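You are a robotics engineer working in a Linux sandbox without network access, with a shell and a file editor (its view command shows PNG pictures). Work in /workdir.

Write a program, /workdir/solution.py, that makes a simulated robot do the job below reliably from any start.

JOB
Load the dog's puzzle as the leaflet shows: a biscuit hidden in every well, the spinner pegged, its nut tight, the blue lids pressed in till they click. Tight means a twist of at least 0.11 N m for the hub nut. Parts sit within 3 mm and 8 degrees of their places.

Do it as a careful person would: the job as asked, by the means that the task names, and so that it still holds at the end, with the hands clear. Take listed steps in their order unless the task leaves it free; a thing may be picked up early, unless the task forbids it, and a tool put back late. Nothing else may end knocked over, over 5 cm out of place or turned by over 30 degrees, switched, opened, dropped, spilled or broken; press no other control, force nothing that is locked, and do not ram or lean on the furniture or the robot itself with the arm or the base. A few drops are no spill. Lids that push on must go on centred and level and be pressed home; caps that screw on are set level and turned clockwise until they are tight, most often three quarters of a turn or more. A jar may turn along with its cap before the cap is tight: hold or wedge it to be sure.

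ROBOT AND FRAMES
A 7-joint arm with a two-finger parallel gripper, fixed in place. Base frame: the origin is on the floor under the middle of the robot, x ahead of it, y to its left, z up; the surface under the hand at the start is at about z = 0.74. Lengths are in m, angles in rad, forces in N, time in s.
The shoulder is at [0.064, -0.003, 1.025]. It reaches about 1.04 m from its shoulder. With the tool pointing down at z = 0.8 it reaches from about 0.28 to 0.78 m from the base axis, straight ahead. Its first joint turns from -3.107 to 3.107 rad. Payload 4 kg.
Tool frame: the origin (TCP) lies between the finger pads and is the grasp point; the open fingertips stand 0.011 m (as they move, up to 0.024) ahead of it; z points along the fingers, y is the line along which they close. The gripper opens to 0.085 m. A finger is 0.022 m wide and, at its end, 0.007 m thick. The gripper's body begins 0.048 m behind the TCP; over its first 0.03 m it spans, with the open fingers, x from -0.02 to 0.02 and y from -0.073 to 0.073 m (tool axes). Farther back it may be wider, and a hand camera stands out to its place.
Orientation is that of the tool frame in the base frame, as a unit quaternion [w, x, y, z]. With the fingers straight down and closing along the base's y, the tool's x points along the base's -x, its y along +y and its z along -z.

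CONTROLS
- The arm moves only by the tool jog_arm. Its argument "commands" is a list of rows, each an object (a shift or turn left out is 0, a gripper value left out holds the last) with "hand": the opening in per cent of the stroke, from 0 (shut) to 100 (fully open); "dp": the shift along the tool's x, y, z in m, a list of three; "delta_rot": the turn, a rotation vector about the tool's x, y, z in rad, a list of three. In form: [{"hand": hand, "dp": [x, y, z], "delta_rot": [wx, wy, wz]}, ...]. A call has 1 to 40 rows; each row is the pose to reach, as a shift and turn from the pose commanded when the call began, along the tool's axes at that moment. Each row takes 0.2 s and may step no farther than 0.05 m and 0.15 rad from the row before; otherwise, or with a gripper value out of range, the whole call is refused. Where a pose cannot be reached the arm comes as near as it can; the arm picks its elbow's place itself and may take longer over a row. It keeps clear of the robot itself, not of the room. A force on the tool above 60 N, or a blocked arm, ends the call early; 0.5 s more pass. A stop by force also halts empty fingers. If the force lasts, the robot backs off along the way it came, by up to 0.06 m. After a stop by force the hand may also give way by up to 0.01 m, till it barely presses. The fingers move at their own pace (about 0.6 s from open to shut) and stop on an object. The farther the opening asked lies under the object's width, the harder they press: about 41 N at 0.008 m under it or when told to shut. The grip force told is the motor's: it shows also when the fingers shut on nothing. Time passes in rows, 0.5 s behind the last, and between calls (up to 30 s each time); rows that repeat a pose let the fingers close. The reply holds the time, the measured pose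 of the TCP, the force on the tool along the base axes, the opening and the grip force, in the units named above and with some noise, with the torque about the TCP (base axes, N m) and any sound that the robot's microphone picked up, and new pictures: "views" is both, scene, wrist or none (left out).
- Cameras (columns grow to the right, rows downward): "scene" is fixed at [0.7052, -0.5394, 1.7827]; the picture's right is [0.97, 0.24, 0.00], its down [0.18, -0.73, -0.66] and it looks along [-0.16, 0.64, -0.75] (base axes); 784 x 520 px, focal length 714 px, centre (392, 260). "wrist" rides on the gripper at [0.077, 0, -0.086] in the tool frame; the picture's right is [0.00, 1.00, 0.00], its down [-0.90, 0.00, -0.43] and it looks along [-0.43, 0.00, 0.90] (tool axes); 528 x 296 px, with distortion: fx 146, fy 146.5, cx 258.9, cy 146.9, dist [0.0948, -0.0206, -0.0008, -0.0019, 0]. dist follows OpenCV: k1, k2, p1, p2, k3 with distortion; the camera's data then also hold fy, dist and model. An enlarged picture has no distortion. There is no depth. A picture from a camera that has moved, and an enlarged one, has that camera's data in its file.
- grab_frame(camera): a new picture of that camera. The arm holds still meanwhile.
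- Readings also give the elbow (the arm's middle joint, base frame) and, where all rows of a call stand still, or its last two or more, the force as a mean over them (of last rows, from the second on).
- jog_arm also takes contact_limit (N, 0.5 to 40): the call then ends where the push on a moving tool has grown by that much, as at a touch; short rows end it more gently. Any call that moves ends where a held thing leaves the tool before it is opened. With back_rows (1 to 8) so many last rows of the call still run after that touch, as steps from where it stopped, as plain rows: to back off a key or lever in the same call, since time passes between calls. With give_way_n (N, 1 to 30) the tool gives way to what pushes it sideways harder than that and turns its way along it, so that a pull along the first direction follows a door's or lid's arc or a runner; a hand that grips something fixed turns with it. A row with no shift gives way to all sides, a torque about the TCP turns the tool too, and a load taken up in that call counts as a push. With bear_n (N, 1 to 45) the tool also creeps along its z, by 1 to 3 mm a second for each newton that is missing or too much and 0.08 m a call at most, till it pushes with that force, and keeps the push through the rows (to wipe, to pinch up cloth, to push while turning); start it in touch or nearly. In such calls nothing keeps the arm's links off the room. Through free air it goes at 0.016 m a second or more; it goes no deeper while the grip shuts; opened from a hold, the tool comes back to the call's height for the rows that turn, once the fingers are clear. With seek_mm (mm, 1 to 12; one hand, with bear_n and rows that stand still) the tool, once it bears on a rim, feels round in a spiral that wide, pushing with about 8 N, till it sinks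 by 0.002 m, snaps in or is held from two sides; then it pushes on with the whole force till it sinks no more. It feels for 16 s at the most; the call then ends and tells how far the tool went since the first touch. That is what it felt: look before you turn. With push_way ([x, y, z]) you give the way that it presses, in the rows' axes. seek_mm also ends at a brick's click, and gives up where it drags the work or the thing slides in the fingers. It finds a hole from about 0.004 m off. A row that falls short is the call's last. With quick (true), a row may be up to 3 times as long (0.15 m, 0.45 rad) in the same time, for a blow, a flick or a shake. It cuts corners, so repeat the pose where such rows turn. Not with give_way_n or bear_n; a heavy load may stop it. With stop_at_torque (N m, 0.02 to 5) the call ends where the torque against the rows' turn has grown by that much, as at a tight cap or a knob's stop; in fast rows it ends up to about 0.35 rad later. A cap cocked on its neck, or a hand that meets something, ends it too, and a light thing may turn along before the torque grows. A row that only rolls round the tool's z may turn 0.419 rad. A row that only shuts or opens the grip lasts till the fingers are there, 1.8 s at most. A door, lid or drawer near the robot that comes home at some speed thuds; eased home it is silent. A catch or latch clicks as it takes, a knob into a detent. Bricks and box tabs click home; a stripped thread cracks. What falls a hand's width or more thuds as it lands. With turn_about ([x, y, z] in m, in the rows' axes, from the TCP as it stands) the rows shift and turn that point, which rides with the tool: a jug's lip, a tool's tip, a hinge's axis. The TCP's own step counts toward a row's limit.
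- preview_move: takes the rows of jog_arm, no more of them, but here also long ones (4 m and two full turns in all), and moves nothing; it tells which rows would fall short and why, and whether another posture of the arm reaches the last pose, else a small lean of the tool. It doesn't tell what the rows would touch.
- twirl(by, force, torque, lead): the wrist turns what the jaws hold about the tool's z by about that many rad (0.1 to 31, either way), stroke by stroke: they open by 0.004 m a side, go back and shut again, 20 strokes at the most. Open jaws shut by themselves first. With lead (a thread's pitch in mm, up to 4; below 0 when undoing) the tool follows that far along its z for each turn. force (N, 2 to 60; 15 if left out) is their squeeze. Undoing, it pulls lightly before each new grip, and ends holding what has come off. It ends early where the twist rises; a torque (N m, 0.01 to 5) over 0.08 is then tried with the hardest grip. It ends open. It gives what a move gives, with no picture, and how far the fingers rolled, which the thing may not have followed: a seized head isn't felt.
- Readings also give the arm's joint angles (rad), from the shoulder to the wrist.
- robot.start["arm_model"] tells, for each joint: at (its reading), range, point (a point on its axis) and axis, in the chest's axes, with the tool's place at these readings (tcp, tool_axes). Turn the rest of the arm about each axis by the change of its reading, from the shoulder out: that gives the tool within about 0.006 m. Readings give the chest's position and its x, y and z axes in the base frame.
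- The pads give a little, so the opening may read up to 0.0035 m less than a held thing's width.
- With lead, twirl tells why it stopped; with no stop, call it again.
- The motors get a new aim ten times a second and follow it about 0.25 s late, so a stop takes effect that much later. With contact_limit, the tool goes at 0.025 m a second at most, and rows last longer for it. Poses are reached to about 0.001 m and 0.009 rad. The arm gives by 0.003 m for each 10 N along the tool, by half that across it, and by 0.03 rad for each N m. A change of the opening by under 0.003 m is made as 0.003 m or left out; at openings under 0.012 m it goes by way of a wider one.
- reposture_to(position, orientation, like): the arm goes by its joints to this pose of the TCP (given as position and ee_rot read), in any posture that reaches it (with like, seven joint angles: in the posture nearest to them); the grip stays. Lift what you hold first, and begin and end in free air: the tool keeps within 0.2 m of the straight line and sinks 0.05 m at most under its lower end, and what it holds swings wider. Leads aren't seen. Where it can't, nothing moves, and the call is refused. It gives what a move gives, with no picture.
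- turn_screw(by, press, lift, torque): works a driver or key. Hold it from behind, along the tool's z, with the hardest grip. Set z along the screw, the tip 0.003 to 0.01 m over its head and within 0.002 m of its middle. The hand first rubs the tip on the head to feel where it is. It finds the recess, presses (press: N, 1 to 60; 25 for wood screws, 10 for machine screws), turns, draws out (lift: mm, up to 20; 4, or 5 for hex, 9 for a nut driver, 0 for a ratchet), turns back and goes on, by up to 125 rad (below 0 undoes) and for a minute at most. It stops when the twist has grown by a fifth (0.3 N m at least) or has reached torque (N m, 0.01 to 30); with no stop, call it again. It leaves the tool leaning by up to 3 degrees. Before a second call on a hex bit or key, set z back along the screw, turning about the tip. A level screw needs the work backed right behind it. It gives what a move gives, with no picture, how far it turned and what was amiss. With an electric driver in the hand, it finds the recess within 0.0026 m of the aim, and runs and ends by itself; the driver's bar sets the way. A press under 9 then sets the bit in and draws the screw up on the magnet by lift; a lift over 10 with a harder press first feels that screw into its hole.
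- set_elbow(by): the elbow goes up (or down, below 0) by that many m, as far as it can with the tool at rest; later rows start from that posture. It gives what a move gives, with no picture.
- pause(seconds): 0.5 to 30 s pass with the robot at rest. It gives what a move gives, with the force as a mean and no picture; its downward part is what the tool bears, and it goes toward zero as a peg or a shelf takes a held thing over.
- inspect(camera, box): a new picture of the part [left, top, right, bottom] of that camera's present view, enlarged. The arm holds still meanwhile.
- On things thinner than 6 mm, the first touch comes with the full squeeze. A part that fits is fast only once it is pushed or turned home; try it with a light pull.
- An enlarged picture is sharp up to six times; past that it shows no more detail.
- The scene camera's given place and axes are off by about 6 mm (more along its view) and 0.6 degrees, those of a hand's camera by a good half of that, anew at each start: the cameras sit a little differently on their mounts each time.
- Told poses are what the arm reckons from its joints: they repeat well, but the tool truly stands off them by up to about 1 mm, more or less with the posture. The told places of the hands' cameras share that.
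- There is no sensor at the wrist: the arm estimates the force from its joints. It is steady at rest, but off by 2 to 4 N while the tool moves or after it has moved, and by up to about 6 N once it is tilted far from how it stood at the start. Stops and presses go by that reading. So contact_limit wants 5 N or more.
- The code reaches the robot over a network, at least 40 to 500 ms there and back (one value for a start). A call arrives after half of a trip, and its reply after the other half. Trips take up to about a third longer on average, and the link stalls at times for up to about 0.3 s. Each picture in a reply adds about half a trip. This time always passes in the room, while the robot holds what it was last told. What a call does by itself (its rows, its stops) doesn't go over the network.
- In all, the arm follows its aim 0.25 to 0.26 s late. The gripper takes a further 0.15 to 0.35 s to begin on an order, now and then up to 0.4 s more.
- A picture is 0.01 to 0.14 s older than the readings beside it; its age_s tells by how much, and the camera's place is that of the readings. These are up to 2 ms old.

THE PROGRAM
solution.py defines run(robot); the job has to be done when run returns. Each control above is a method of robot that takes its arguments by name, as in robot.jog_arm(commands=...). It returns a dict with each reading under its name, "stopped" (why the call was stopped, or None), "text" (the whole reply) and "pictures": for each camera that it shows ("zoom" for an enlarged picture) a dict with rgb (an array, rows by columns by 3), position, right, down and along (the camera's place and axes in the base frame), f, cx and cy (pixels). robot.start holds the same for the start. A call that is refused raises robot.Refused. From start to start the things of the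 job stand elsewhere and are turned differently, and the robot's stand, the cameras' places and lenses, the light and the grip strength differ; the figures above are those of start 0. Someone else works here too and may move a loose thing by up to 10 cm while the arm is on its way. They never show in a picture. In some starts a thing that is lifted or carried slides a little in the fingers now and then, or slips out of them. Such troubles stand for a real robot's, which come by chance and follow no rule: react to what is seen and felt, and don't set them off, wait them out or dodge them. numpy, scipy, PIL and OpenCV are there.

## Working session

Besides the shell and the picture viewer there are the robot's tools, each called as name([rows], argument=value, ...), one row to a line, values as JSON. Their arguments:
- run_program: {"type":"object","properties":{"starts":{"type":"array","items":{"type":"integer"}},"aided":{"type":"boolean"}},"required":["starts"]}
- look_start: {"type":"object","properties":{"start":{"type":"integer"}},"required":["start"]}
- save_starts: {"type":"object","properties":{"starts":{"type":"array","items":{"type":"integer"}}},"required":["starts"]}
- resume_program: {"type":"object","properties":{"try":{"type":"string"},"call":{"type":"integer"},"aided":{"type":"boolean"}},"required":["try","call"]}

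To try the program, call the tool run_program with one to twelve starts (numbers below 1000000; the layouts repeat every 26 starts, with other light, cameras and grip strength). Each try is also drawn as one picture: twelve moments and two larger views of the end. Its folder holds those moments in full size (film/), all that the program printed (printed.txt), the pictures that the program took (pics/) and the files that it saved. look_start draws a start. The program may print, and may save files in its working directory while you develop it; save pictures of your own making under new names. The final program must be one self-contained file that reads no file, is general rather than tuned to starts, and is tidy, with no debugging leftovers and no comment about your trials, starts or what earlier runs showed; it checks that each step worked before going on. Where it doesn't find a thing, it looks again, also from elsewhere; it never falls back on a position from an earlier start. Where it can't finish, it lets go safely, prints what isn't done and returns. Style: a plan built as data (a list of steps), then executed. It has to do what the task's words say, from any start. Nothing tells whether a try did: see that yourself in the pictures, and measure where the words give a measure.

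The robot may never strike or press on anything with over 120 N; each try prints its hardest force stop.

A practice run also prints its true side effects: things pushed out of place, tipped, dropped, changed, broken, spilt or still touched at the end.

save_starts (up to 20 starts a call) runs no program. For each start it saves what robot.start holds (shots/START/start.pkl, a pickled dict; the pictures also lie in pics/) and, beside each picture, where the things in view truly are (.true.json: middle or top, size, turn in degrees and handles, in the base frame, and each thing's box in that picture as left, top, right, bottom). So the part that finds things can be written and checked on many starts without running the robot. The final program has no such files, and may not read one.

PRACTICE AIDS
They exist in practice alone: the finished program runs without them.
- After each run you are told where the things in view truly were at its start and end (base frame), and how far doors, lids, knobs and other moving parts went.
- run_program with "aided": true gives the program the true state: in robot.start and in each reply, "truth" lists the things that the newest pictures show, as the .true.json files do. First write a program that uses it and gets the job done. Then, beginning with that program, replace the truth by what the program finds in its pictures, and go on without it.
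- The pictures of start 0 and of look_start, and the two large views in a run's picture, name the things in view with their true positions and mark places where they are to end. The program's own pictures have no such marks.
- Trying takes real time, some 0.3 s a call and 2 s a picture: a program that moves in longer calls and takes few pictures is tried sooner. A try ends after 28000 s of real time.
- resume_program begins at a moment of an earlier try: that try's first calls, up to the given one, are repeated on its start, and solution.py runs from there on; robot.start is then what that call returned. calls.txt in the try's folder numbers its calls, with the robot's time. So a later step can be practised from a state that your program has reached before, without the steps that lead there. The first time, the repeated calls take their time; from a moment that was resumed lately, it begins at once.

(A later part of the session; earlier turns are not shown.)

```bash
cd /workdir; ls runs/045_start163 runs/045_start163/film; ls runs | head -3; ls runs/*.png 2>/dev/null | tail -3
```

```text
runs/045_start163:
calls.txt
film
film.png
pics
printed.txt
solution.py

runs/045_start163/film:
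00_0s.png
01_32s.png
02_74s.png
03_104s.png
04_150s.png
05_213s.png
06_293s.png
07_410s.png
08_692s.png
09_811s.png
10_952s.png
11_1066s.png
002_start1
004_start0
005_start0
```

View /workdir/runs/045_start153/film.png

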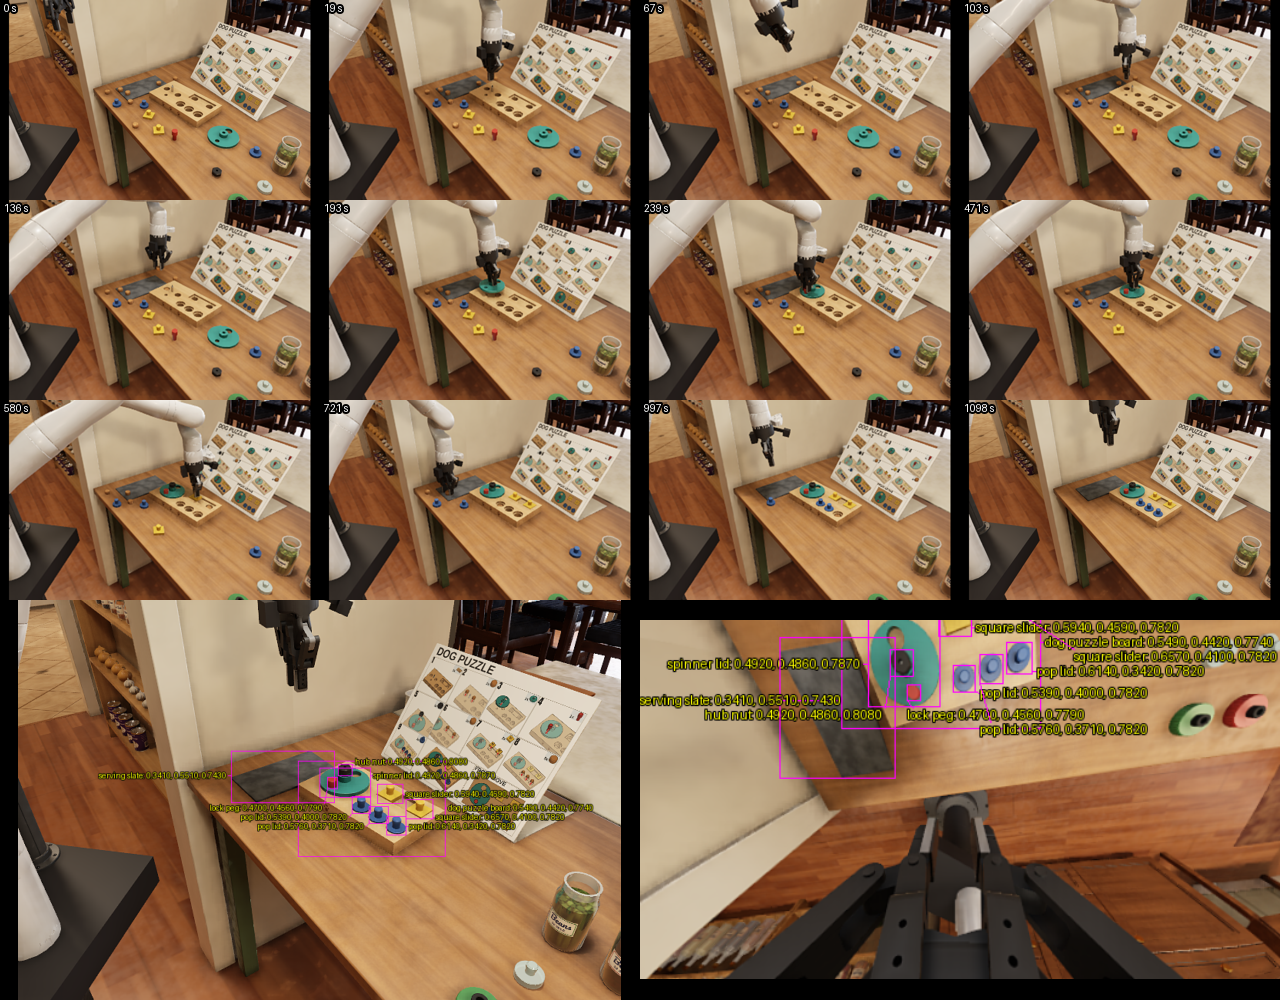

